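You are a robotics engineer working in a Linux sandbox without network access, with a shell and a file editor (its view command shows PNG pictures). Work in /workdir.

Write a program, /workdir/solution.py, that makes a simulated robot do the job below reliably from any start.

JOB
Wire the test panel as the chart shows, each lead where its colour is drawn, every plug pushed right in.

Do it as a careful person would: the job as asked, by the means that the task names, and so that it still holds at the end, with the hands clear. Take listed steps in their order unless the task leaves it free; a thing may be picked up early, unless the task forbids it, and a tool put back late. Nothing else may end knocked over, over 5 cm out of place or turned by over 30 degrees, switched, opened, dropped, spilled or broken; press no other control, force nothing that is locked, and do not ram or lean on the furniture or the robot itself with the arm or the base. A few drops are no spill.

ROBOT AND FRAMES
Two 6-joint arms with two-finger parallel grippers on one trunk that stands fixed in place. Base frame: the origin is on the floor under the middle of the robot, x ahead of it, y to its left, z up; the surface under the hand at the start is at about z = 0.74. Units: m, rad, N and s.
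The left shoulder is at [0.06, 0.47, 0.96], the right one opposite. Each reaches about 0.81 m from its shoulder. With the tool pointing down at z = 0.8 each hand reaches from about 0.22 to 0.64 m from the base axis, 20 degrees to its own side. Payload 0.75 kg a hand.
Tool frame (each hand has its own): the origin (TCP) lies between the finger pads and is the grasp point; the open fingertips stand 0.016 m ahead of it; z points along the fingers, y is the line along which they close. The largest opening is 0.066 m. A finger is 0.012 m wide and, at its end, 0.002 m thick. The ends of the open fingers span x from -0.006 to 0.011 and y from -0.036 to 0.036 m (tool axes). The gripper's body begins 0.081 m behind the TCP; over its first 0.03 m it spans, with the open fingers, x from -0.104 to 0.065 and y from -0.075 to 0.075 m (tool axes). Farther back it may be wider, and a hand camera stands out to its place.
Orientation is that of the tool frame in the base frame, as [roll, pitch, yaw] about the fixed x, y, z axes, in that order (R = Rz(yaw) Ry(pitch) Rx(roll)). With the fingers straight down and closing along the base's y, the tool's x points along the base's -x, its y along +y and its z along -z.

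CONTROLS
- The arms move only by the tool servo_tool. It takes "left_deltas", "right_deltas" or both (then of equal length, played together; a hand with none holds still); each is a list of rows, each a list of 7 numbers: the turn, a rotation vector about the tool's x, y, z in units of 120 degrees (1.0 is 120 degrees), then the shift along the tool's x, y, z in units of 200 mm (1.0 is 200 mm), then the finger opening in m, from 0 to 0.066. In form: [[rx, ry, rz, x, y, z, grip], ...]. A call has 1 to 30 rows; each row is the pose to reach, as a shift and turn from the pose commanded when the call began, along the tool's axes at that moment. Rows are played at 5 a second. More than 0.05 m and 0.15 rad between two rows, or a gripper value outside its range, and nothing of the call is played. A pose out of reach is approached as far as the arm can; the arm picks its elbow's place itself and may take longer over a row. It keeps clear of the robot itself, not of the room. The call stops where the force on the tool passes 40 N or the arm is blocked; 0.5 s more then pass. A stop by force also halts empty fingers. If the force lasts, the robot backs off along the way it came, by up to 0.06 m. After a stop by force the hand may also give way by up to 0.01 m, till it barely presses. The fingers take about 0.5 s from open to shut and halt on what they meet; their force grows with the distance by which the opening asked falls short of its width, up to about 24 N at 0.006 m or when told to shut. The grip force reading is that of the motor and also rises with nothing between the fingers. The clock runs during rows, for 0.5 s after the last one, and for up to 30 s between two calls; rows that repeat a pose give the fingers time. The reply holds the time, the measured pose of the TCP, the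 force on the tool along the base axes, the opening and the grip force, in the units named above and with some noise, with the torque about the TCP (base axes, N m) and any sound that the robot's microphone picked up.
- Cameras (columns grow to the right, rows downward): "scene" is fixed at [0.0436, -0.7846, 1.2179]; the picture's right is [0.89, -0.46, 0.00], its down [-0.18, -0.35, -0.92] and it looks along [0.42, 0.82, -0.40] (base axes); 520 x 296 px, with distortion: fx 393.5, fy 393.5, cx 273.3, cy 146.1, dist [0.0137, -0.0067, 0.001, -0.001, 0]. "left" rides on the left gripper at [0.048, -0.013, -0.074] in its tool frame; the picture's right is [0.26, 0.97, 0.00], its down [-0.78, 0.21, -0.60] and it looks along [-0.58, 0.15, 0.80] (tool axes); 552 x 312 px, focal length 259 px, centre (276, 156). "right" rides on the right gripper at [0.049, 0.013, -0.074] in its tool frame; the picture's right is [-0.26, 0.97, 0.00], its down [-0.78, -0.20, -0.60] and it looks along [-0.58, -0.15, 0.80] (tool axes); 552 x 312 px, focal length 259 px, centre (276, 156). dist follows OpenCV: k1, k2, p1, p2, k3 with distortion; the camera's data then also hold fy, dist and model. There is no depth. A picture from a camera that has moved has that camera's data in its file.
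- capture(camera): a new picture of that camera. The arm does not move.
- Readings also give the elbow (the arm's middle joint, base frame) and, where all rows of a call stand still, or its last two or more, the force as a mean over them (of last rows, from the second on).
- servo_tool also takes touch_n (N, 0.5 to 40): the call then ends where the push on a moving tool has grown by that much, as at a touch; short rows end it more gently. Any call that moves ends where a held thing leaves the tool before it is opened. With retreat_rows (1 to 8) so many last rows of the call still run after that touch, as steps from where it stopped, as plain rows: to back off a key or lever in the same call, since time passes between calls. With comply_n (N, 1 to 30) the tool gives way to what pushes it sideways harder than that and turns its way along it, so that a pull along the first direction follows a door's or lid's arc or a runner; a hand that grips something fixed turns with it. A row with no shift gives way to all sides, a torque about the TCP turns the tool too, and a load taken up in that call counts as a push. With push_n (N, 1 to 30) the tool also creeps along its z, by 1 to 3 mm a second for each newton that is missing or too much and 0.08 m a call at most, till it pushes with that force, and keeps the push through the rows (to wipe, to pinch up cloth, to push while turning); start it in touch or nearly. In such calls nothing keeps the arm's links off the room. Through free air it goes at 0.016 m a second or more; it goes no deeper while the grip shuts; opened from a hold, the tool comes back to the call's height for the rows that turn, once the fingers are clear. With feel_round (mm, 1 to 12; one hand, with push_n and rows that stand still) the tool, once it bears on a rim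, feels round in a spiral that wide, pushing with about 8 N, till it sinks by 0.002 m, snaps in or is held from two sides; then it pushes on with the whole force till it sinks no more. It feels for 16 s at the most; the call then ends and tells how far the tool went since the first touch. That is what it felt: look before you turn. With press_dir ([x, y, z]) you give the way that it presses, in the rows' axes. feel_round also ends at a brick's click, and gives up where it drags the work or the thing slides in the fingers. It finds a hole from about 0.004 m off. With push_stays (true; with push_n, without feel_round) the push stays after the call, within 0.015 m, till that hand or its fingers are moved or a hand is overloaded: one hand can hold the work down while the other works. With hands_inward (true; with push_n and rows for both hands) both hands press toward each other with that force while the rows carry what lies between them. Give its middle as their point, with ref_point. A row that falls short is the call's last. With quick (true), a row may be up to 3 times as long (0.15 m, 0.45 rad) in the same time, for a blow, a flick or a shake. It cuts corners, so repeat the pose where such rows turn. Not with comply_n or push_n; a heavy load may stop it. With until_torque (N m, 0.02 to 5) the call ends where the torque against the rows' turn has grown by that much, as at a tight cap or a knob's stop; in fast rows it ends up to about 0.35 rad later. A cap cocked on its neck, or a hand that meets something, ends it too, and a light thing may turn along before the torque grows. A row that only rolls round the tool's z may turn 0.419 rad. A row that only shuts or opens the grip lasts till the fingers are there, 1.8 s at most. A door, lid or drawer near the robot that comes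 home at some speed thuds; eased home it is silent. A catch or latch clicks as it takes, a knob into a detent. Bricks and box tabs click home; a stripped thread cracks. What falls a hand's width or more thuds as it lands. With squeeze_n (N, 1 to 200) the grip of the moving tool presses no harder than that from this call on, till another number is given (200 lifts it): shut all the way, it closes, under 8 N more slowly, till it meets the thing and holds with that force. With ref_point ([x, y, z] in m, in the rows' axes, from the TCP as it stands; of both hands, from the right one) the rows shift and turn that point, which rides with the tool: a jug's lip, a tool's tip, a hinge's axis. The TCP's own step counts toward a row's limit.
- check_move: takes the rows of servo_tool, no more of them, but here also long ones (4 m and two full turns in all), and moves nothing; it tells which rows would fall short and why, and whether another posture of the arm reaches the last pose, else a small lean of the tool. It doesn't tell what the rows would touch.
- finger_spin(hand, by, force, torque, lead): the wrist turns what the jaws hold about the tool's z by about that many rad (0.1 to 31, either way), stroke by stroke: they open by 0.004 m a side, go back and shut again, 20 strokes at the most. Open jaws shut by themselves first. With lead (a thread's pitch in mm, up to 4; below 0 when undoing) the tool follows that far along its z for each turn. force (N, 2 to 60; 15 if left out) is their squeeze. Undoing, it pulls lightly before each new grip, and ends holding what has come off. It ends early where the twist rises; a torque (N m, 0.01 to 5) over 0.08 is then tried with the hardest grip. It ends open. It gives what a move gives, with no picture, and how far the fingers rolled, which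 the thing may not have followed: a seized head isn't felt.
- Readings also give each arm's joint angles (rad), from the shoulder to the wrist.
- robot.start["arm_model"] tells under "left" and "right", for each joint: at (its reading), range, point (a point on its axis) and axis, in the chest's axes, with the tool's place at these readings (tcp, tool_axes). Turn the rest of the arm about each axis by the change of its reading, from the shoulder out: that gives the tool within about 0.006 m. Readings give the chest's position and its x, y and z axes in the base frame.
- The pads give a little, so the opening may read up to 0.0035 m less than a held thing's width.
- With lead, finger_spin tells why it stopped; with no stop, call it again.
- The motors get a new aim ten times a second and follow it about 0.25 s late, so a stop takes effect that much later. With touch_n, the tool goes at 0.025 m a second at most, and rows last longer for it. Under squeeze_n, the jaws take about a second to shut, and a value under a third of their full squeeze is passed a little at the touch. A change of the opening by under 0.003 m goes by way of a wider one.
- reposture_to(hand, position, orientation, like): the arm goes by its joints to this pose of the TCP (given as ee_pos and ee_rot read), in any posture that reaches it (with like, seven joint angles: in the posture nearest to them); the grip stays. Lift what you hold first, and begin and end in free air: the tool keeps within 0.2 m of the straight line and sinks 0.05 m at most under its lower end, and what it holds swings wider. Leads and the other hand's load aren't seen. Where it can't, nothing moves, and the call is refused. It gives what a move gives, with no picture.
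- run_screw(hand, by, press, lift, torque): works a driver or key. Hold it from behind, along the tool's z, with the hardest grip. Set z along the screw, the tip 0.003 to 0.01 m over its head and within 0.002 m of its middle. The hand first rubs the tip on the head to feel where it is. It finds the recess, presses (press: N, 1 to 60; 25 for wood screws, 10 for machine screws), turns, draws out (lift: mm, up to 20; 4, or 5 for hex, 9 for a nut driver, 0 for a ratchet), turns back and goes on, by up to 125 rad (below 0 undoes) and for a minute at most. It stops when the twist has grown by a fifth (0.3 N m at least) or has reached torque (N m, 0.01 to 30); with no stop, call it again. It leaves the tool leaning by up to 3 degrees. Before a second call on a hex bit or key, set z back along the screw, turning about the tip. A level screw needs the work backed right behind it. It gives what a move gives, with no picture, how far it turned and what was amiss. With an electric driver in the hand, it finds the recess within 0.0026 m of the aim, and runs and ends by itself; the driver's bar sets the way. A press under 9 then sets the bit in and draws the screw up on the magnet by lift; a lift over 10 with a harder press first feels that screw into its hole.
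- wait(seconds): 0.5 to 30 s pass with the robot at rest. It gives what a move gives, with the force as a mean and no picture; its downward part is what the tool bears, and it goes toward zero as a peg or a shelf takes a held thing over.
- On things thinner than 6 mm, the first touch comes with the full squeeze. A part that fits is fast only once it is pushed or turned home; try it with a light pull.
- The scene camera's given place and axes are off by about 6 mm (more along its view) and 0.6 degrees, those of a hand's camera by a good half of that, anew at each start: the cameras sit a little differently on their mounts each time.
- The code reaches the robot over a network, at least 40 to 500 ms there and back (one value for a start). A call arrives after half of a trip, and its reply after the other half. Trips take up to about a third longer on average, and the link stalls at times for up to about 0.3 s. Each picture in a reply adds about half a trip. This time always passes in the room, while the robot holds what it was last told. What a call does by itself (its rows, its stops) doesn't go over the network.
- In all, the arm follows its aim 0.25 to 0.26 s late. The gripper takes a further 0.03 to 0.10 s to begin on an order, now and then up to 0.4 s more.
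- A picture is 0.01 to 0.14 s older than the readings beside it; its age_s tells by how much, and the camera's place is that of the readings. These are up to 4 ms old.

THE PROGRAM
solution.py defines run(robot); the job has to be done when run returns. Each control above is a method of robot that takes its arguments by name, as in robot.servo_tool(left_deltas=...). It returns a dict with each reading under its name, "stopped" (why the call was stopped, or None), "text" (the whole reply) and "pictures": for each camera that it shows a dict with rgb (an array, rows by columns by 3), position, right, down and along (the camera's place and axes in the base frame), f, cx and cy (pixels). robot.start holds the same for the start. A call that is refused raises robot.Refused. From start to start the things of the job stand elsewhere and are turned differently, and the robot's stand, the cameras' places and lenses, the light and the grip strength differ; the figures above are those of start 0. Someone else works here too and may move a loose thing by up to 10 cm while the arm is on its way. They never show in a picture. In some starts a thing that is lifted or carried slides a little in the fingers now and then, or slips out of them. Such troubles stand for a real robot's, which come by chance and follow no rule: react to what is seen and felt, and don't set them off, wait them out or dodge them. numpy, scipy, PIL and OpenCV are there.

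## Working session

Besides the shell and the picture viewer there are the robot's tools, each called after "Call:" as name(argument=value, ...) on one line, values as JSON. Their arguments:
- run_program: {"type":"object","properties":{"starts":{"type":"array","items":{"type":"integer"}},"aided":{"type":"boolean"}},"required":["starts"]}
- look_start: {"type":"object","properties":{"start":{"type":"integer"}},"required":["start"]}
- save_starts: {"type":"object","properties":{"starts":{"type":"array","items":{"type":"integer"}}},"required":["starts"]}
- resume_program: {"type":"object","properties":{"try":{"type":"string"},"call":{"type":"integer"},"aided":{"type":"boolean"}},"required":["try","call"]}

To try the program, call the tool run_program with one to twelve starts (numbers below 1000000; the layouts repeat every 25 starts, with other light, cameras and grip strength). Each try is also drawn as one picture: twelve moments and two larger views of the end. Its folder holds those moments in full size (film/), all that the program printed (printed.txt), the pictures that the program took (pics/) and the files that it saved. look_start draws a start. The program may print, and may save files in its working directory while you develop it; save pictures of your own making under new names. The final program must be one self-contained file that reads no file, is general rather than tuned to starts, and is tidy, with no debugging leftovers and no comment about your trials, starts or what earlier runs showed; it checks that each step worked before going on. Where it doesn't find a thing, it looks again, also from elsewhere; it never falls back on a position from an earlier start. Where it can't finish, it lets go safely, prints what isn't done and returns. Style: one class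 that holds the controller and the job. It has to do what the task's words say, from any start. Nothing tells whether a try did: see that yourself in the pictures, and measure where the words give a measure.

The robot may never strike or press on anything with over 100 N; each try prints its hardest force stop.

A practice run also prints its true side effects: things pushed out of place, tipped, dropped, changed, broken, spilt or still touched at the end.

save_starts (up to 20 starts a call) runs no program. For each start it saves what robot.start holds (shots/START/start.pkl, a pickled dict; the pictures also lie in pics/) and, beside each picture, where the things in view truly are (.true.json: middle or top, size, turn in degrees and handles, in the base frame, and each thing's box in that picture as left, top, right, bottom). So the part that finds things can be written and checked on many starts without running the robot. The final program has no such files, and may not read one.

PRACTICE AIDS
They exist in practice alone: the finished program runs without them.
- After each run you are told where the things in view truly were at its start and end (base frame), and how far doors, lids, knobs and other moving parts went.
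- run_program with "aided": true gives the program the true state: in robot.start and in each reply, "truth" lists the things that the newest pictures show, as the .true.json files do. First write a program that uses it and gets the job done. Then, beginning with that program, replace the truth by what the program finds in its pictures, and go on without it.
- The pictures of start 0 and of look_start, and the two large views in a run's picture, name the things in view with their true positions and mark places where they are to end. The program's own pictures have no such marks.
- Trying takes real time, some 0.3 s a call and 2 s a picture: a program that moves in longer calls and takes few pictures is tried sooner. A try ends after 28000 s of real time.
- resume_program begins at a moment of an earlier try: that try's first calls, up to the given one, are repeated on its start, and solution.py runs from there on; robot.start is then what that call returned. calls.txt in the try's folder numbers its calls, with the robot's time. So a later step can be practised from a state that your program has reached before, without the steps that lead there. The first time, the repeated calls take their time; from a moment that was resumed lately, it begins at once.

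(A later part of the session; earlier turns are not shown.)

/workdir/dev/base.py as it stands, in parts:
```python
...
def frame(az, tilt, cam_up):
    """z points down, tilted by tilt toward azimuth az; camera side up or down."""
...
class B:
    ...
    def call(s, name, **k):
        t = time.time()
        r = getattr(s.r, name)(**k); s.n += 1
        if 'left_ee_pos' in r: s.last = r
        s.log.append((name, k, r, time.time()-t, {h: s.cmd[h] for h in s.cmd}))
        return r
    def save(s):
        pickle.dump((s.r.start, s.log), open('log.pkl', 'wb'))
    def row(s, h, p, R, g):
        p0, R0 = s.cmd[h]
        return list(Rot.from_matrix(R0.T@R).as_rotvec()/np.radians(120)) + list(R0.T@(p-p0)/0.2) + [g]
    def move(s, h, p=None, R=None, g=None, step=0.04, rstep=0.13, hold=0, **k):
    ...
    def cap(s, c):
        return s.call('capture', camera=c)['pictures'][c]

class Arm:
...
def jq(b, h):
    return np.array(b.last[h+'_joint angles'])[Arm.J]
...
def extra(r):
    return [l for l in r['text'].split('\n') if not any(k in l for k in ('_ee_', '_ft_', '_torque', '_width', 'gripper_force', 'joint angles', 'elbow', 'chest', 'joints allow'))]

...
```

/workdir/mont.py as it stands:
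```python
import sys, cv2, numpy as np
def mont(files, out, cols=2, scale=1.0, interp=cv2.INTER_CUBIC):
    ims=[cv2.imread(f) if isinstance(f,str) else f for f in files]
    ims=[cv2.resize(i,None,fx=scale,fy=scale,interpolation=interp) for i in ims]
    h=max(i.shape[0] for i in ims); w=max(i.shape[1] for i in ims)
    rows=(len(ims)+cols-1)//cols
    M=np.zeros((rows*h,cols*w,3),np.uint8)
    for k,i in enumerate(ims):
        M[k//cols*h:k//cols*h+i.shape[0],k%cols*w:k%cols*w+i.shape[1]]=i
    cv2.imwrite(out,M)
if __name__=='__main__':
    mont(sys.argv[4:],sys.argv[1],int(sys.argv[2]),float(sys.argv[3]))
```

Call:
resume_program(try="runs/005_start0", call=23)

```text
start 0: the program ran to its end; ended at 40 s after 25 calls; force stops 0; side effects: red lead b is still touched; picture: runs/007_start0/film.png
truly, at the start (base frame, m): red test lead middle [0.37, -0.336, 0.754]; red test plug middle [0.35, -0.24, 0.757], turned -97.0 degrees; red test plug middle [0.39, -0.24, 0.757], turned -86.0 degrees; orange test lead middle [0.45, 0.276, 0.754]; orange test plug middle [0.43, 0.18, 0.757], turned -96.0 degrees; orange test plug middle [0.47, 0.18, 0.757], turned -84.0 degrees; yellow test lead middle [0.292, -0.066, 0.754]; yellow test plug middle [0.272, 0.03, 0.757], turned -72.0 degrees; yellow test plug middle [0.312, 0.03, 0.757], turned -106.0 degrees; black test lead middle [0.53, -0.336, 0.754]; black test plug middle [0.51, -0.24, 0.757], turned -106.0 degrees; black test plug middle [0.55, -0.24, 0.757], turned -57.0 degrees; pink test lead middle [0.29, 0.276, 0.754]; pink test plug middle [0.27, 0.18, 0.757], turned -116.0 degrees; pink test plug middle [0.31, 0.18, 0.757], turned -57.0 degrees; blue test lead middle [0.53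, 0.276, 0.754]
truly, at the end (base frame, m): red test lead middle [0.441, -0.174, 0.846]; red test plug middle [0.374, -0.211, 0.762], turned -78.0 degrees; red test plug middle [0.382, -0.149, 0.839], turned -121.0 degrees; orange test lead middle [0.45, 0.276, 0.754]; orange test plug middle [0.47, 0.18, 0.757], turned -84.0 degrees; yellow test lead middle [0.292, -0.066, 0.754]; yellow test plug middle [0.272, 0.03, 0.757], turned -72.0 degrees; yellow test plug middle [0.312, 0.03, 0.757], turned -106.0 degrees; black test lead middle [0.53, -0.336, 0.754]; black test plug middle [0.51, -0.24, 0.757], turned -106.0 degrees; black test plug middle [0.55, -0.24, 0.757], turned -57.0 degrees; pink test lead middle [0.29, 0.276, 0.754]; pink test plug middle [0.27, 0.18, 0.757], turned -116.0 degrees; pink test plug middle [0.31, 0.18, 0.757], turned -57.0 degrees; blue test lead middle [0.53, 0.276, 0.754]; green test lead middle [0.29, -0.336, 0.754]
jmove [0.9397 0.5197 2.2189 2.7193 1.1017 0.1662] [ 0.9782  0.237   2.5672  3.1622  1.0598 -0.0077]
['t: 22.0', 'left hand out of reach, approached as far as the arm can: row 3 (row 3: joint 4 at its end (1 is at the shoulder); short by 0.017 m and 0.07 rad)']
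[1] t=22.0 rt=2 jmove left p=[0.3024 0.0993 0.9137] dp=[  2.3817 -20.7413  -6.263 ] dr=[-0.9 -0.  -4.4] F=[3.0, -3.7, -6.8] w=0.0659 gf=0.1 q=[0.955, 0.304, 0.0, 2.499, 3.049, 1.073, 0.04]
jmove [0.1985 0.1875 2.1488 1.1066 0.9955 1.053 ] [0.326  0.0781 2.2052 1.2209 0.798  1.1863]
[2] t=23.3 rt=4 jmove right p=[ 0.3833 -0.22    0.932 ] dp=[3.3 0.  2. ] dr=[-0.1 -0.8  0.5] F=[7.2, 1.8, -2.5] w=0.0113 gf=24.4 q=[0.323, 0.08, 0.0, 2.194, 1.213, 0.801, 1.18]
[6] t=26.9 rt=9  right p=[ 0.3836 -0.2192  0.9328] dp=[3.6 0.8 2.8] dr=[ 0.1 -0.7  0.1] F=[0.9, 0.1, -0.6] w=0.0113 gf=24.5 q=[0.325, 0.079, 0.0, 2.194, 1.218, 0.798, 0.138]
[10] t=30.5 rt=14  right p=[ 0.3828 -0.2192  0.9323] dp=[2.8 0.8 2.3] dr=[-0.  -0.5  0. ] F=[2.5, 0.1, -0.9] w=0.0113 gf=24.1 q=[0.326, 0.079, 0.0, 2.194, 1.215, 0.796, -0.902]
[14] t=34.1 rt=19  right p=[ 0.3825 -0.2193  0.9323] dp=[2.5 0.7 2.3] dr=[-0.1 -0.8  0.3] F=[4.3, 0.1, -0.4] w=0.0113 gf=24.2 q=[0.326, 0.079, 0.0, 2.196, 1.213, 0.798, -1.957]
[18] t=36.7 rt=23  right p=[ 0.3823 -0.1524  0.8782] dp=[7.3 2.6 8.2] dr=[ 0.2 -2.3  1.2] F=[1.4, -0.1, 0.8] w=0.0113 gf=23.3 q=[0.646, 0.211, 0.0, 2.272, 2.129, 0.361, -2.459]
[22] t=38.9 rt=26  right p=[ 0.3833 -0.1536  0.8584] dp=[8.3 1.4 8.4] dr=[-0.  -1.9  0.3] F=[0.7, 1.6, 2.3] w=0.0113 gf=23.8 q=[0.646, 0.271, 0.0, 2.279, 2.274, 0.389, -2.601]
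[('servo_tool', 1.9), ('servo_tool', 1.7), ('capture', 0.9), ('capture', 1.0), ('capture', 0.7), ('servo_tool', 2.5), ('capture', 0.7), ('capture', 0.8), ('capture', 0.8), ('servo_tool', 2.8), ('capture', 0.8), ('capture', 0.8), ('capture', 0.8), ('servo_tool', 2.6), ('capture', 0.8), ('capture', 0.9), ('capture', 0.9), ('servo_tool', 1.5), ('capture', 0.8), ('capture', 0.8), ('capture', 0.8), ('servo_tool', 1.1), ('capture', 0.8), ('capture', 0.9), ('capture', 0.9)]
```

```bash
cd /workdir; P=runs/007_start0/pics; F=$(ls $P/*.png | tail -18); python3 mont.py v/a.png 3 1 $F
```

```text
(no output)
```

View /workdir/v/a.png

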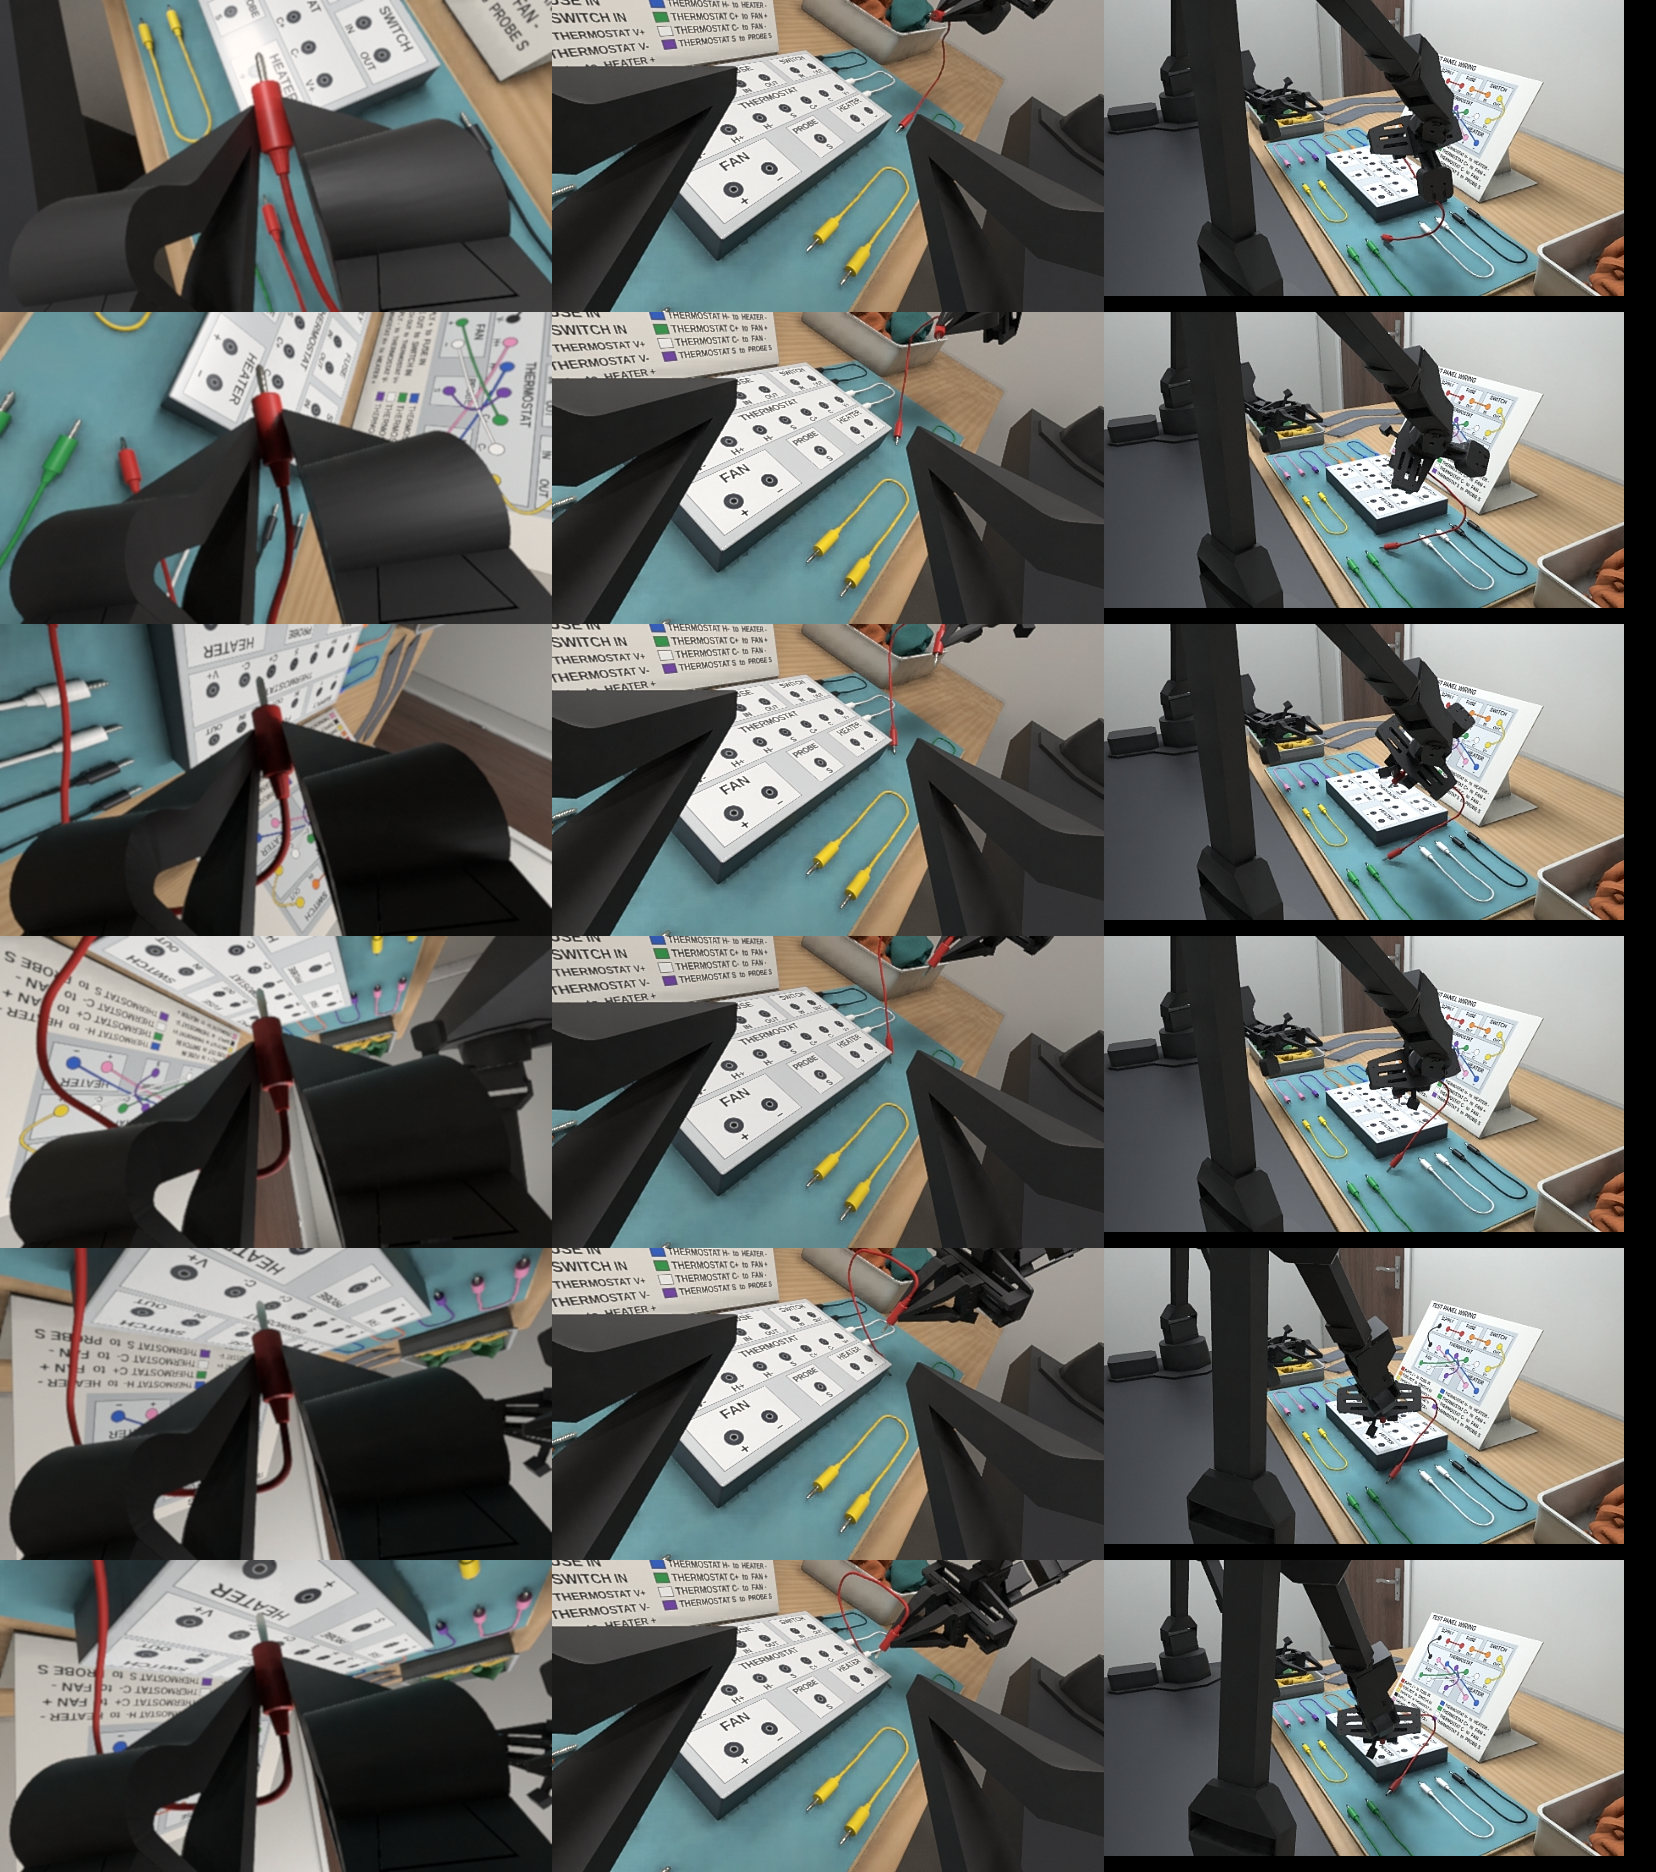

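```bash
cd /workdir; cat > dev/rings.py <<'E'
import cv2, numpy as np, pickle, os, json
from scipy.optimize import least_squares
from scipy.spatial import cKDTree
from scipy.spatial.transform import Rotation as Rot
np.set_printoptions(precision=4, suppress=True, linewidth=200)
PITCH=0.0375
SOCK=np.array([[.0555,k*PITCH,0] for k in (3,2,.5,-.5,-2,-3)]+[[0,k*PITCH,0] for k in (3,2,1,0,-1,-2,-3)]+[[-.0555,k*PITCH,0] for k in (3,2,0,-2,-3)])
def camR(c):
    u,_,v=np.linalg.svd(np.array([c['right'],c['down'],c['along']]).T); return u@v
def KD(c):
    return np.array([[c['f'],0,c['cx']-.5],[0,c.get('fy',c['f']),c['cy']-.5],[0,0,1]]), np.array(c.get('dist',np.zeros(5)),float)
def blobs(rgb):
    g=cv2.cvtColor(rgb,cv2.COLOR_RGB2GRAY).astype(np.float32)
    g=cv2.resize(g,None,fx=2,fy=2,interpolation=cv2.INTER_CUBIC)
    bg=cv2.morphologyEx(g,cv2.MORPH_CLOSE,np.ones((75,75),np.uint8))
    q=g/(bg+5); out=[]
    for th in (.45,.6,.75):
        cs,hi=cv2.findContours((q<th).astype(np.uint8),cv2.RETR_CCOMP,cv2.CHAIN_APPROX_NONE)
        for c,h in zip(cs,hi[0]):
            if h[3]>=0 or len(c)<14: continue
            (x,y),(a,b),an=cv2.fitEllipse(c); A=cv2.contourArea(c)
            if b>90 or a<4 or not abs(A/(np.pi*a*b/4)-1)<.04 or b>4*a: continue
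            out.append((x/2-.25,y/2-.25,a/2,b/2))
    res=[]
    for o in out:
        if all(np.hypot(o[0]-r[0],o[1]-r[1])>3 for r in res): res.append(o)
    return np.array(res).reshape(-1,4)
def toplane(c,uv,z,R=None,p=None):
    K,D=KD(c); R=camR(c) if R is None else R; p=np.array(c['position']) if p is None else p
    n=cv2.undistortPoints(uv.reshape(-1,1,2).astype(float),K,D).reshape(-1,2)
    d=np.c_[n,np.ones(len(n))]@R.T; t=(z-p[2])/d[:,2]
    return p+d*t[:,None],t
def match(c,z=0.795):
    b=blobs(c['rgb']); P,t=toplane(c,b[:,:2],z); size=b[:,3]*t/c['f']
    ok=(t>0)&(size>.009)&(size<.024); b=b[ok]; P=P[ok,0]+1j*P[ok,1]; S=SOCK[:,0]+1j*SOCK[:,1]
    best=(0,)
    for i in range(len(P)):
        for j in range(len(P)):
            d=P[i]-P[j]
            if not .03<abs(d)<.09: continue
            for a in range(18):
                for e in range(18):
                    if a==e: continue
                    k=d/(S[a]-S[e])
                    if abs(abs(k)-1)>.15 or abs(np.angle(k))>.6: continue
                    D=np.abs((P[i]+k*(S-S[a]))[:,None]-P); sc=np.exp(-(D.min(1)/.006)**2).sum()
                    if sc>best[0]: best=(sc,D.argmin(1),D.min(1)<.010)
    if best[0]<4: return None
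    return np.where(best[2])[0], b[best[1][best[2]]]
if __name__=='__main__':
  for s in sorted(int(x) for x in os.listdir('shots')):
    d=pickle.load(open(f'shots/{s}/start.pkl','rb')); c=d['pictures']['scene']
    red=[t for t in json.load(open(f'shots/{s}/pics/000_left.true.json'))['things'] if t['name']=='yellow test lead'][0]['centre']
    off=np.array(red[:2])-[.292,-.066]
    m=match(c)
    if m is None: print(s,None); continue
    P,_=toplane(c,m[1][:,:2],.795); P=P[:,0]+1j*P[:,1]; S=(SOCK[:,0]+1j*SOCK[:,1])[m[0]]
    x,*_=np.linalg.lstsq(np.c_[S,np.ones(len(S))],P,rcond=None)
    print(s,len(S),'scale %.3f yaw %.1f'%(abs(x[0]),np.degrees(np.angle(x[0]))),np.array([x[1].real,x[1].imag])-off,'rms %.1f'%(1000*np.sqrt(np.mean(abs(x[0]*S+x[1]-P)**2))),off.round(2),c['position'].round(1))
E
python3 dev/rings.py
```

```text
0 8 scale 0.996 yaw 0.7 [ 0.433  -0.0432] rms 0.5 [0. 0.] [ 0.  -0.8  1.2]
1 12 scale 1.014 yaw 0.3 [ 0.4288 -0.0199] rms 0.4 [0. 0.] [-0.2 -0.6  1.4]
2 None
3 11 scale 1.030 yaw -0.2 [ 0.44   -0.0282] rms 0.7 [0.05 0.  ] [ 0.2 -0.8  1.4]
4 15 scale 1.006 yaw -0.0 [ 0.4336 -0.0187] rms 0.3 [0.05 0.1 ] [0.4 0.8 1.4]
5 12 scale 1.034 yaw -0.2 [ 0.4386 -0.022 ] rms 0.5 [0. 0.] [ 0.3 -0.8  1.3]
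6 14 scale 1.006 yaw 0.1 [ 0.4393 -0.0296] rms 0.4 [0.   0.05] [0.2 0.7 1.5]
7 12 scale 1.020 yaw -0.9 [ 0.4459 -0.0216] rms 0.8 [0. 0.] [ 0.2 -0.8  1.3]
8 18 scale 1.044 yaw -0.4 [ 0.4482 -0.0223] rms 0.5 [ 0.05 -0.05] [ 0.1 -0.7  1.4]
9 17 scale 1.005 yaw -0.1 [ 0.4277 -0.0272] rms 0.4 [0.  0.1] [0.1 0.7 1.4]
10 None
11 None
12 14 scale 1.011 yaw 0.5 [ 0.4404 -0.0247] rms 0.2 [0. 0.] [ 0.2 -0.   1.8]
13 17 scale 0.993 yaw 0.3 [ 0.4323 -0.0284] rms 0.3 [0. 0.] [ 0.3 -0.7  1.4]
14 9 scale 1.034 yaw -0.5 [ 0.442  -0.0409] rms 0.7 [0.05 0.1 ] [0.2 0.8 1.4]
15 11 scale 1.021 yaw -0.5 [ 0.4418 -0.0378] rms 0.4 [0. 0.] [ 0.1 -0.8  1.3]
16 6 scale 1.022 yaw 0.1 [ 0.4504 -0.0185] rms 0.2 [0.05 0.05] [0.2 0.7 1.4]
17 12 scale 0.989 yaw -0.0 [ 0.4407 -0.0374] rms 0.4 [0.05 0.05] [ 0.2 -0.7  1.4]
18 8 scale 0.995 yaw -0.9 [ 0.4399 -0.0162] rms 0.5 [0.05 0.05] [0.2 0.8 1.3]
19 7 scale 1.020 yaw -0.6 [ 0.441 -0.042] rms 0.3 [ 0.05 -0.05] [0.2 0.6 1.4]
20 None
21 15 scale 1.018 yaw 0.6 [ 0.4315 -0.0303] rms 0.3 [0.05 0.1 ] [-0.1 -0.3  1.5]
22 15 scale 1.007 yaw -0.3 [ 0.4408 -0.0267] rms 0.3 [0.05 0.  ] [0.2 0.2 1.7]
23 None
24 None
25 17 scale 0.990 yaw 0.3 [ 0.4401 -0.0167] rms 0.4 [0. 0.] [0.2 0.7 1.4]
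26 9 scale 1.031 yaw -0.6 [ 0.4532 -0.0236] rms 0.4 [0. 0.] [ 0.  -0.8  1.3]
27 18 scale 0.999 yaw -0.1 [ 0.4318 -0.0332] rms 0.3 [0.  0.1] [0.  0.1 1.7]
50 5 scale 1.011 yaw -0.2 [ 0.3851 -0.0363] rms 0.4 [0. 0.] [ 0.1 -0.8  1.2]
51 None
```

```bash
cd /workdir; cat >> dev/base.py <<'E'

def Rz(a): c, s = np.cos(a), np.sin(a); return np.array([[c, -s, 0], [s, c, 0], [0, 0, 1]])
def Ry(a): c, s = np.cos(a), np.sin(a); return np.array([[c, 0, s], [0, 1, 0], [-s, 0, c]])
class Kin:
    def __init__(s, h):
        s.s = 1 if h == 'left' else -1
        s.S = np.array([0.06, 0.47*s.s, 0.96]); s.a = np.hypot(.05955, .3); s.off = np.arctan2(.05955, .3); s.b = .3; s.c = .1997
        s.lo = np.array([-3.054, -1.815, .035, -3.054, -1.83, -3.054]); s.hi = np.array([3.054, 1.22, 3.106, 3.054, 2.2, 3.054])
    def fk(s, q):
        A = Rz(-s.s*q[0]); F = A@Ry(q[1]+q[2]); R = F@Rz(-s.s*q[3])@Ry(q[4])@Rz(-s.s*q[5])
        return s.S + s.a*(A@Ry(q[1]+s.off))[:, 2] + s.b*F[:, 2] + s.c*R[:, 2], R
    def iks(s, p, R):
        w = p - s.c*R[:, 2] - s.S; d = np.linalg.norm(w)
        k = (d*d - s.a**2 - s.b**2)/(2*s.a*s.b)
        if abs(k) > 1: return []
        e = np.arccos(k); q0 = -s.s*np.arctan2(w[1], w[0])
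        q1 = np.arctan2(np.hypot(w[0], w[1]), w[2]) - np.arctan2(s.b*np.sin(e), s.a+s.b*k) - s.off
        q2 = e + s.off
        W = (Rz(-s.s*q0)@Ry(q1+q2)).T@R; out = []
        for f in (1, -1):
            out.append(np.array([q0, q1, q2, -s.s*np.arctan2(f*W[1, 2], f*W[0, 2]), f*np.arccos(np.clip(W[2, 2], -1, 1)), -s.s*np.arctan2(f*W[2, 1], -f*W[2, 0])]))
        return out
    def ik(s, p, R, near, margin=0.08):
        c = [q for q in s.iks(np.array(p, float), R) if (q > s.lo+margin).all() and (q < s.hi-margin).all()]
        return min(c, key=lambda q: np.abs(q-near).sum()) if c else None
def qmove(b, h, qb, speed=1.0, hold=0):
    A = Kin(h); qa = A.ik(*b.cmd[h], jq(b, h), 0)
    n = 1
    while True:
        P = [A.fk(qa+(qb-qa)*i/n) for i in range(n+1)]
        if all(np.linalg.norm(a[0]-c[0]) < 0.04*speed and Rot.from_matrix(a[1].T@c[1]).magnitude() < 0.14*speed for a, c in zip(P, P[1:])): break
        n += 1
    P = P[1:]+[P[-1]]*hold
    for i in range(0, len(P), 20):
        c = P[i:i+20]
        rows = [[float(v) for v in b.row(h, a, d, b.grip[h])] for a, d in c]
        b.cmd[h] = c[-1]
        r = b.call('servo_tool', **{h+'_deltas': rows})
        if any('reach' in e or 'stop' in e for e in extra(r)): print(extra(r))
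E
cat > dev/e4.py <<'E'
def run(robot):
    b = B(robot); rng = np.random.default_rng(1)
    try:
        for h, s in (('right', -1), ('left', 1)):
            K = Kin(h); qmove(b, h, K.ik([.3, .36*s, 1.0], frame(0, 0, False), jq(b, h)))
        for h, s in (('right', -1), ('left', 1)):
            K = Kin(h); n = 0
            while n < 22:
                up = 12 <= n
                if not up:
                    p = np.array([.44, -.03, .9])+rng.uniform(-1, 1, 3)*[.06, .09, .025]; az = -s*rng.uniform(-10, 80); R = frame(az, rng.uniform(10, 40), False)
                    p -= 0.07*np.array([np.cos(np.radians(az)), np.sin(np.radians(az)), 0])
                else:
                    p = np.array([.44, -.03, .92])+rng.uniform(-1, 1, 3)*[.03, .06, .025]; R = frame(-s*rng.uniform(60, 120), rng.uniform(25, 50), True)
                q = K.ik(p, R, jq(b, h)*[1,1,1,0,0,0]+[0,0,0,0,1,0], .15)
                if q is None or abs(q[4]) < .2 or q[4] < 0: continue
                if n == 12:
                    qmove(b, h, K.ik([.35, .1*s, 1.0], frame(-s*40, 10, False), jq(b, h)))
                    qmove(b, h, K.ik([.35, .1*s, 1.0], frame(-s*90, 10, True), jq(b, h)))
                qmove(b, h, q); b.cap(h); n += 1
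                if n % 4 == 0:
                    for k in range(6):
                        b.move(h, b.cmd[h][0]+rng.normal(size=3)*.003, hold=k % 2*2)
                    b.cap(h)
            qmove(b, h, K.ik([.35, .1*s, 1.0], frame(-s*90, 10, True), jq(b, h)))
            qmove(b, h, K.ik([.3, .36*s, 1.0], frame(0, 0, False), jq(b, h)))
    finally:
        b.save()
E
cat dev/base.py dev/e4.py > solution.py
```

```text
(no output)
```

Call:
run_program(starts=[0,1,5,7])

```text
start 0: the program ran to its end; ended at 204 s after 168 calls; force stops 0; side effects: none; picture: runs/008_start0/film.png
truly, at the start (base frame, m): red test lead middle [0.37, -0.336, 0.754]; red test plug middle [0.35, -0.24, 0.757], turned -97.0 degrees; red test plug middle [0.39, -0.24, 0.757], turned -86.0 degrees; orange test lead middle [0.45, 0.276, 0.754]; orange test plug middle [0.43, 0.18, 0.757], turned -96.0 degrees; orange test plug middle [0.47, 0.18, 0.757], turned -84.0 degrees; yellow test lead middle [0.292, -0.066, 0.754]; yellow test plug middle [0.272, 0.03, 0.757], turned -72.0 degrees; yellow test plug middle [0.312, 0.03, 0.757], turned -106.0 degrees; black test lead middle [0.53, -0.336, 0.754]; black test plug middle [0.51, -0.24, 0.757], turned -106.0 degrees; black test plug middle [0.55, -0.24, 0.757], turned -57.0 degrees; pink test lead middle [0.29, 0.276, 0.754]; pink test plug middle [0.27, 0.18, 0.757], turned -116.0 degrees; pink test plug middle [0.31, 0.18, 0.757], turned -57.0 degrees; blue test lead middle [0.53, 0.276, 0.754]
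truly, at the end (base frame, m): red test lead middle [0.37, -0.336, 0.754]; red test plug middle [0.35, -0.24, 0.757], turned -97.0 degrees; red test plug middle [0.39, -0.24, 0.757], turned -86.0 degrees; orange test lead middle [0.45, 0.276, 0.754]; yellow test lead middle [0.292, -0.066, 0.754]; yellow test plug middle [0.272, 0.03, 0.757], turned -72.0 degrees; yellow test plug middle [0.312, 0.03, 0.757], turned -106.0 degrees; black test lead middle [0.53, -0.336, 0.754]; black test plug middle [0.51, -0.24, 0.757], turned -106.0 degrees; black test plug middle [0.55, -0.24, 0.757], turned -57.0 degrees; pink test lead middle [0.29, 0.276, 0.754]; pink test plug middle [0.27, 0.18, 0.757], turned -116.0 degrees; pink test plug middle [0.31, 0.18, 0.757], turned -57.0 degrees; blue test lead middle [0.53, 0.276, 0.754]; green test lead middle [0.29, -0.336, 0.754]; green test plug middle [0.27, -0.24, 0.757], turned -106.0 degrees

start 1: the program ran to its end; ended at 169 s after 168 calls; force stops 0; side effects: none; picture: runs/008_start1/film.png
truly, at the start (base frame, m): red test lead middle [0.37, -0.336, 0.754]; red test plug middle [0.35, -0.24, 0.757], turned -97.0 degrees; red test plug middle [0.39, -0.24, 0.757], turned -86.0 degrees; orange test lead middle [0.45, 0.276, 0.754]; orange test plug middle [0.43, 0.18, 0.757], turned -96.0 degrees; orange test plug middle [0.47, 0.18, 0.757], turned -84.0 degrees; yellow test lead middle [0.292, -0.066, 0.754]; yellow test plug middle [0.272, 0.03, 0.757], turned -72.0 degrees; yellow test plug middle [0.312, 0.03, 0.757], turned -106.0 degrees; black test lead middle [0.53, -0.336, 0.754]; black test plug middle [0.51, -0.24, 0.757], turned -106.0 degrees; black test plug middle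 [0.55, -0.24, 0.757], turned -57.0 degrees; pink test lead middle [0.29, 0.276, 0.754]; pink test plug middle [0.27, 0.18, 0.757], turned -116.0 degrees; pink test plug middle [0.31, 0.18, 0.757], turned -57.0 degrees; blue test lead middle [0.53, 0.276, 0.754]
truly, at the end (base frame, m): red test lead middle [0.37, -0.336, 0.754]; red test plug middle [0.35, -0.24, 0.757], turned -97.0 degrees; red test plug middle [0.39, -0.24, 0.757], turned -86.0 degrees; orange test lead middle [0.45, 0.276, 0.754]; orange test plug middle [0.43, 0.18, 0.757], turned -96.0 degrees; orange test plug middle [0.47, 0.18, 0.757], turned -84.0 degrees; yellow test lead middle [0.292, -0.066, 0.754]; yellow test plug middle [0.272, 0.03, 0.757], turned -72.0 degrees; yellow test plug middle [0.312, 0.03, 0.757], turned -106.0 degrees; black test lead middle [0.53, -0.336, 0.754]; black test plug middle [0.51, -0.24, 0.757], turned -106.0 degrees; black test plug middle [0.55, -0.24, 0.757], turned -57.0 degrees; pink test lead middle [0.29, 0.276, 0.754]; pink test plug middle [0.27, 0.18, 0.757], turned -116.0 degrees; pink test plug middle [0.31, 0.18, 0.757], turned -57.0 degrees; blue test lead middle [0.53, 0.276, 0.754]

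start 5: the program ran to its end; ended at 169 s after 168 calls; force stops 0; side effects: none; picture: runs/008_start5/film.png
truly, at the start (base frame, m): red test lead middle [0.37, -0.336, 0.754]; red test plug middle [0.35, -0.24, 0.757], turned -97.0 degrees; red test plug middle [0.39, -0.24, 0.757], turned -86.0 degrees; orange test lead middle [0.45, 0.276, 0.754]; orange test plug middle [0.43, 0.18, 0.757], turned -96.0 degrees; orange test plug middle [0.47, 0.18, 0.757], turned -84.0 degrees; yellow test lead middle [0.292, -0.066, 0.754]; yellow test plug middle [0.272, 0.03, 0.757], turned -72.0 degrees; yellow test plug middle [0.312, 0.03, 0.757], turned -106.0 degrees; black test lead middle [0.53, -0.336, 0.754]; black test plug middle [0.51, -0.24, 0.757], turned -106.0 degrees; black test plug middle [0.55, -0.24, 0.757], turned -57.0 degrees; pink test lead middle [0.29, 0.276, 0.754]; pink test plug middle [0.27, 0.18, 0.757], turned -116.0 degrees; pink test plug middle [0.31, 0.18, 0.757], turned -57.0 degrees; blue test lead middle [0.53, 0.276, 0.754]
truly, at the end (base frame, m): red test lead middle [0.37, -0.336, 0.754]; red test plug middle [0.35, -0.24, 0.757], turned -97.0 degrees; red test plug middle [0.39, -0.24, 0.757], turned -86.0 degrees; orange test lead middle [0.45, 0.276, 0.754]; yellow test lead middle [0.292, -0.066, 0.754]; yellow test plug middle [0.272, 0.03, 0.757], turned -72.0 degrees; yellow test plug middle [0.312, 0.03, 0.757], turned -106.0 degrees; black test lead middle [0.53, -0.336, 0.754]; black test plug middle [0.51, -0.24, 0.757], turned -106.0 degrees; black test plug middle [0.55, -0.24, 0.757], turned -57.0 degrees; blue test lead middle [0.53, 0.276, 0.754]; green test lead middle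 [0.29, -0.336, 0.754]; green test plug middle [0.27, -0.24, 0.757], turned -106.0 degrees; green test plug middle [0.31, -0.24, 0.757], turned -58.0 degrees; white test lead middle [0.45, -0.336, 0.754]; white test plug middle [0.43, -0.24, 0.757], turned -106.0 degrees

start 7: the program ran to its end; ended at 215 s after 168 calls; force stops 0; side effects: none; picture: runs/008_start7/film.png
truly, at the start (base frame, m): red test lead middle [0.37, -0.336, 0.754]; red test plug middle [0.35, -0.24, 0.757], turned -97.0 degrees; red test plug middle [0.39, -0.24, 0.757], turned -86.0 degrees; orange test lead middle [0.45, 0.276, 0.754]; orange test plug middle [0.43, 0.18, 0.757], turned -96.0 degrees; orange test plug middle [0.47, 0.18, 0.757], turned -84.0 degrees; yellow test lead middle [0.292, -0.066, 0.754]; yellow test plug middle [0.272, 0.03, 0.757], turned -72.0 degrees; yellow test plug middle [0.312, 0.03, 0.757], turned -106.0 degrees; black test lead middle [0.53, -0.336, 0.754]; black test plug middle [0.51, -0.24, 0.757], turned -106.0 degrees; black test plug middle [0.55, -0.24, 0.757], turned -57.0 degrees; pink test lead middle [0.29, 0.276, 0.754]; pink test plug middle [0.27, 0.18, 0.757], turned -116.0 degrees; pink test plug middle [0.31, 0.18, 0.757], turned -57.0 degrees; blue test lead middle [0.53, 0.276, 0.754]
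truly, at the end (base frame, m): red test lead middle [0.37, -0.336, 0.754]; red test plug middle [0.35, -0.24, 0.757], turned -97.0 degrees; red test plug middle [0.39, -0.24, 0.757], turned -86.0 degrees; yellow test lead middle [0.292, -0.066, 0.754]; yellow test plug middle [0.272, 0.03, 0.757], turned -72.0 degrees; yellow test plug middle [0.312, 0.03, 0.757], turned -106.0 degrees; black test lead middle [0.53, -0.336, 0.754]; black test plug middle [0.51, -0.24, 0.757], turned -106.0 degrees; black test plug middle [0.55, -0.24, 0.757], turned -57.0 degrees; pink test lead middle [0.29, 0.276, 0.754]; pink test plug middle [0.27, 0.18, 0.757], turned -116.0 degrees; green test lead middle [0.29, -0.336, 0.754]; green test plug middle [0.27, -0.24, 0.757], turned -106.0 degrees; green test plug middle [0.31, -0.24, 0.757], turned -58.0 degrees; white test lead middle [0.45, -0.336, 0.754]; white test plug middle [0.43, -0.24, 0.757], turned -106.0 degrees
```

```bash
cd /workdir; cat runs/008_start0/printed.txt | head; cat > dev/an_fric.py <<'E'
exec(open('dev/base.py').read())
for s in (0,1,5,7):
    st,log=pickle.load(open(f'runs/008_start{s}/log.pkl','rb'))
    for h in ('left','right'):
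        K=Kin(h); prev=None; D=[]
        for name,k,r,t,cmd in log:
            if name!='servo_tool' or h+'_deltas' not in k: continue
            qj=np.array(r[h+'_joint angles'])[Arm.J]
            qm=K.ik(r[h+'_ee_pos'],Rot.from_euler('xyz',r[h+'_ee_rot']).as_matrix(),qj,0); qc=K.ik(*cmd[h],qj,0)
            if prev is not None: D.append(np.r_[qc-prev[0],qc-qj,qm-qj,qj-prev[1],len(k[h+'_deltas'])])
            prev=(qc,qj)
        D=np.array(D)
        out=[]
        for j in range(6):
            a=D[D[:,j]>.04,6+j]; b=D[D[:,j]<-.04,6+j]
            out.append('%5.1f/%5.1f(%.1f)'%(1e3*np.median(a),1e3*np.median(b),1e3*(a.std()+b.std())/2))
        print(s,h,*out,(1e3*D[:,12:18].mean(0)).round(1))
        if s==0 and h=='left':
            for d in D[:26]: print((1e3*d[:6]).round(0),(1e3*d[18:24]).round(0),(1e3*d[6:12]).round(0),d[-1])
E
python3 dev/an_fric.py
```

```text
0 left   1.6/ -1.0(2.2)   8.5/-19.2(4.6)   3.9/ -6.4(5.6)   6.0/ -9.5(3.9)   1.4/ -6.9(4.5)   5.1/ -3.3(4.3) [ 0.1  0.2 -0.2 -1.   0.   1.5]
[ 389.  772. -635.  110. -618. -651.] [ 395.  754. -621.  101. -611. -637.] [  2.  10.  -5.   0. -12.  -5.] 10.0
[ 419.  114.  -13. -879.  316. 1890.] [ 420.  115.  -16. -873.  302. 1879.] [ 0.  9. -2. -6.  2.  6.] 10.0
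[ -356.   -79.   -58.   749.    10. -1565.] [ -354.   -50.   -51.   733.     7. -1550.] [ -2. -19.  -9.   9.   5.  -9.] 8.0
[ 373.   25.   92. -737.  -67. 1459.] [ 372.    7.   79. -727.  -61. 1447.] [-0. -1.  4. -1. -1.  3.] 7.0
[ 2. -0.  4. -2. -1.  4.] [ 0.  0.  5. -7. -2.  7.] [ 2. -1.  2.  4. -0. -0.] 1.0
[-4.  6. -8.  1. -0. -5.] [0. 0. 0. 0. 0. 0.] [-2.  4. -6.  6. -0. -5.] 3.0
[ 5.  8. -1. -3. -2. 10.] [ 0.  3.  0.  0. -2.  4.] [ 3. 10. -7.  2. -1.  1.] 1.0
[ -1.  15. -18.   2.   2.  -3.] [  0.  14. -16.   0.   0.   0.] [ 2. 11. -9.  4.  1. -3.] 3.0
[-3. -1.  6. -2. -5.  2.] [ 0.  0.  0.  0. -1.  0.] [-1. 10. -3.  1. -3. -1.] 1.0
[ 11. -11.  16.  -2.   3.  13.] [ 5.  0. 13. -6. -2. 10.] [ 5. -1. -0.  5.  2.  2.] 3.0
[ -199.    28.  -114.   651.   -78. -1228.] [ -192.    18.  -103.   641.   -73. -1216.] [ -2.   9. -11.  15.  -4.  -9.] 6.0
[ -73.  -46.  140.  111. -315. -350.] [ -71.  -18.  125.  119. -315. -353.] [ -4. -19.   4.   7.  -3.  -7.] 3.0
[   2.  453. -965.  -21.  772.   89.] [  -4.  428. -956.  -11.  767.   79.] [ 1.  6. -5. -3.  1.  4.] 3.0
[ 176. -387.  843. -645. -272. 1510.] [ 175. -363.  831. -640. -266. 1508.] [  2. -18.   7.  -8.  -5.   5.] 10.0
[  1.  23. -30.   2.   6.  -4.] [  0.  -2. -11.  -2.  -1.   1.] [  3.   6. -11.  -3.   2.  -0.] 1.0
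[  3.  13. -23.   3.  10.  -5.] [  3.   9. -24.   0.   7.  -1.] [  3.  10. -11.  -0.   5.  -4.] 3.0
[ -2.  -5.  18.  -4. -12.   8.] [ 0.  0.  1.  0. -4.  1.] [ 1.  5.  7. -4. -3.  3.] 1.0
[  3.   5.  17.  -7. -16.  18.] [  0.   0.  21.  -7. -19.  18.] [ 4. 10.  3. -5.  0.  3.] 3.0
[-15.  22. -32.   3.  -1. -20.] [-12.  21. -17.  -2.   0. -12.] [  0.  11. -11.   0.  -1.  -5.] 1.0
[ -5.  12.  -2.  -3. -10.   3.] [-4. 12. -7.  0. -7.  0.] [-0. 11. -6. -3. -4. -2.] 3.0
[ -351.  -426.   523.  1074.  -463. -2342.] [ -350.  -398.   510.  1066.  -461. -2339.] [ -1. -17.   7.   5.  -6.  -4.] 14.0
[ -38.  227. -366. -338.  379.  463.] [ -39.  201. -353. -324.  372.  452.] [-1.  9. -6. -9.  1.  6.] 4.0
[ 339.   84. -129. -284. -146.  793.] [ 342.   85. -120. -293. -143.  798.] [ -4.   8. -15.  -1.  -2.   2.] 5.0
[ -32. -158.  256. -273. -191.  332.] [ -35. -132.  237. -264. -185.  328.] [ -1. -18.   4. -10.  -8.   6.] 2.0
[ 4. -3.  8. -5. -3.  9.] [  0.  -2.   9. -10.  -6.  12.] [  3. -19.   3.  -5.  -5.   3.] 1.0
[ -9.   5. -12.  10.   2. -16.] [ -5.  -2.   1.   7.  -1. -12.] [ -1. -12. -10.  -3.  -1.  -2.] 3.0
0 right   0.9/  0.8(2.3)   2.4/-20.6(4.7)  10.5/ -8.0(6.4)   1.7/ -9.5(2.2)   1.0/-12.1(5.2)   8.2/ -1.3(3.1) [ 0.1  0.1  0.  -0.4 -0.5  0.7]
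1 left   1.2/ -0.0(2.5)   6.2/-24.3(6.2)   9.8/ -4.3(9.2)   0.9/ -9.5(4.2)   4.9/ -8.8(6.0)   5.7/ -1.3(5.2) [ 0.1 -0.1  0.  -0.7 -0.   1.3]
1 right  -1.0/ -1.2(2.8)   6.3/-20.9(4.7)   6.4/-11.5(6.3)   4.2/ -7.1(4.4)   3.0/ -3.5(4.2)   5.2/ -4.6(5.8) [ 0.1 -0.1  0.3 -0.  -0.5  0.9]
5 left   0.7/  1.5(1.8)   2.2/-24.2(6.5)  12.5/ -1.4(8.2)   2.0/-10.6(4.0)  -2.0/-11.9(6.1)   8.2/ -2.2(5.4) [ 0.1  0.2  0.1 -0.8 -0.1  1.2]
5 right  -0.2/  0.4(2.8)   6.0/-20.6(3.4)  10.7/ -8.3(3.8)   4.5/-10.0(3.0)   1.3/-10.9(3.4)   4.9/ -3.7(4.1) [ 0.1 -0.  -0.2 -0.5 -0.3  0.9]
7 left   1.2/  0.1(2.3)   4.2/-21.2(6.5)  12.8/ -9.2(9.3)   8.3/ -6.4(4.9)   5.0/ -7.1(5.6)   6.2/ -3.7(6.1) [-0.   0.4 -0.1 -0.8  0.   1.7]
7 right  -1.2/ -2.2(3.5)   7.5/-20.6(5.2)   6.6/ -4.5(7.9)   3.5/ -7.4(4.1)   3.0/ -7.8(5.1)   5.0/ -4.3(5.0) [ 0.1 -0.1  0.3 -0.4 -0.5  1.1]
```

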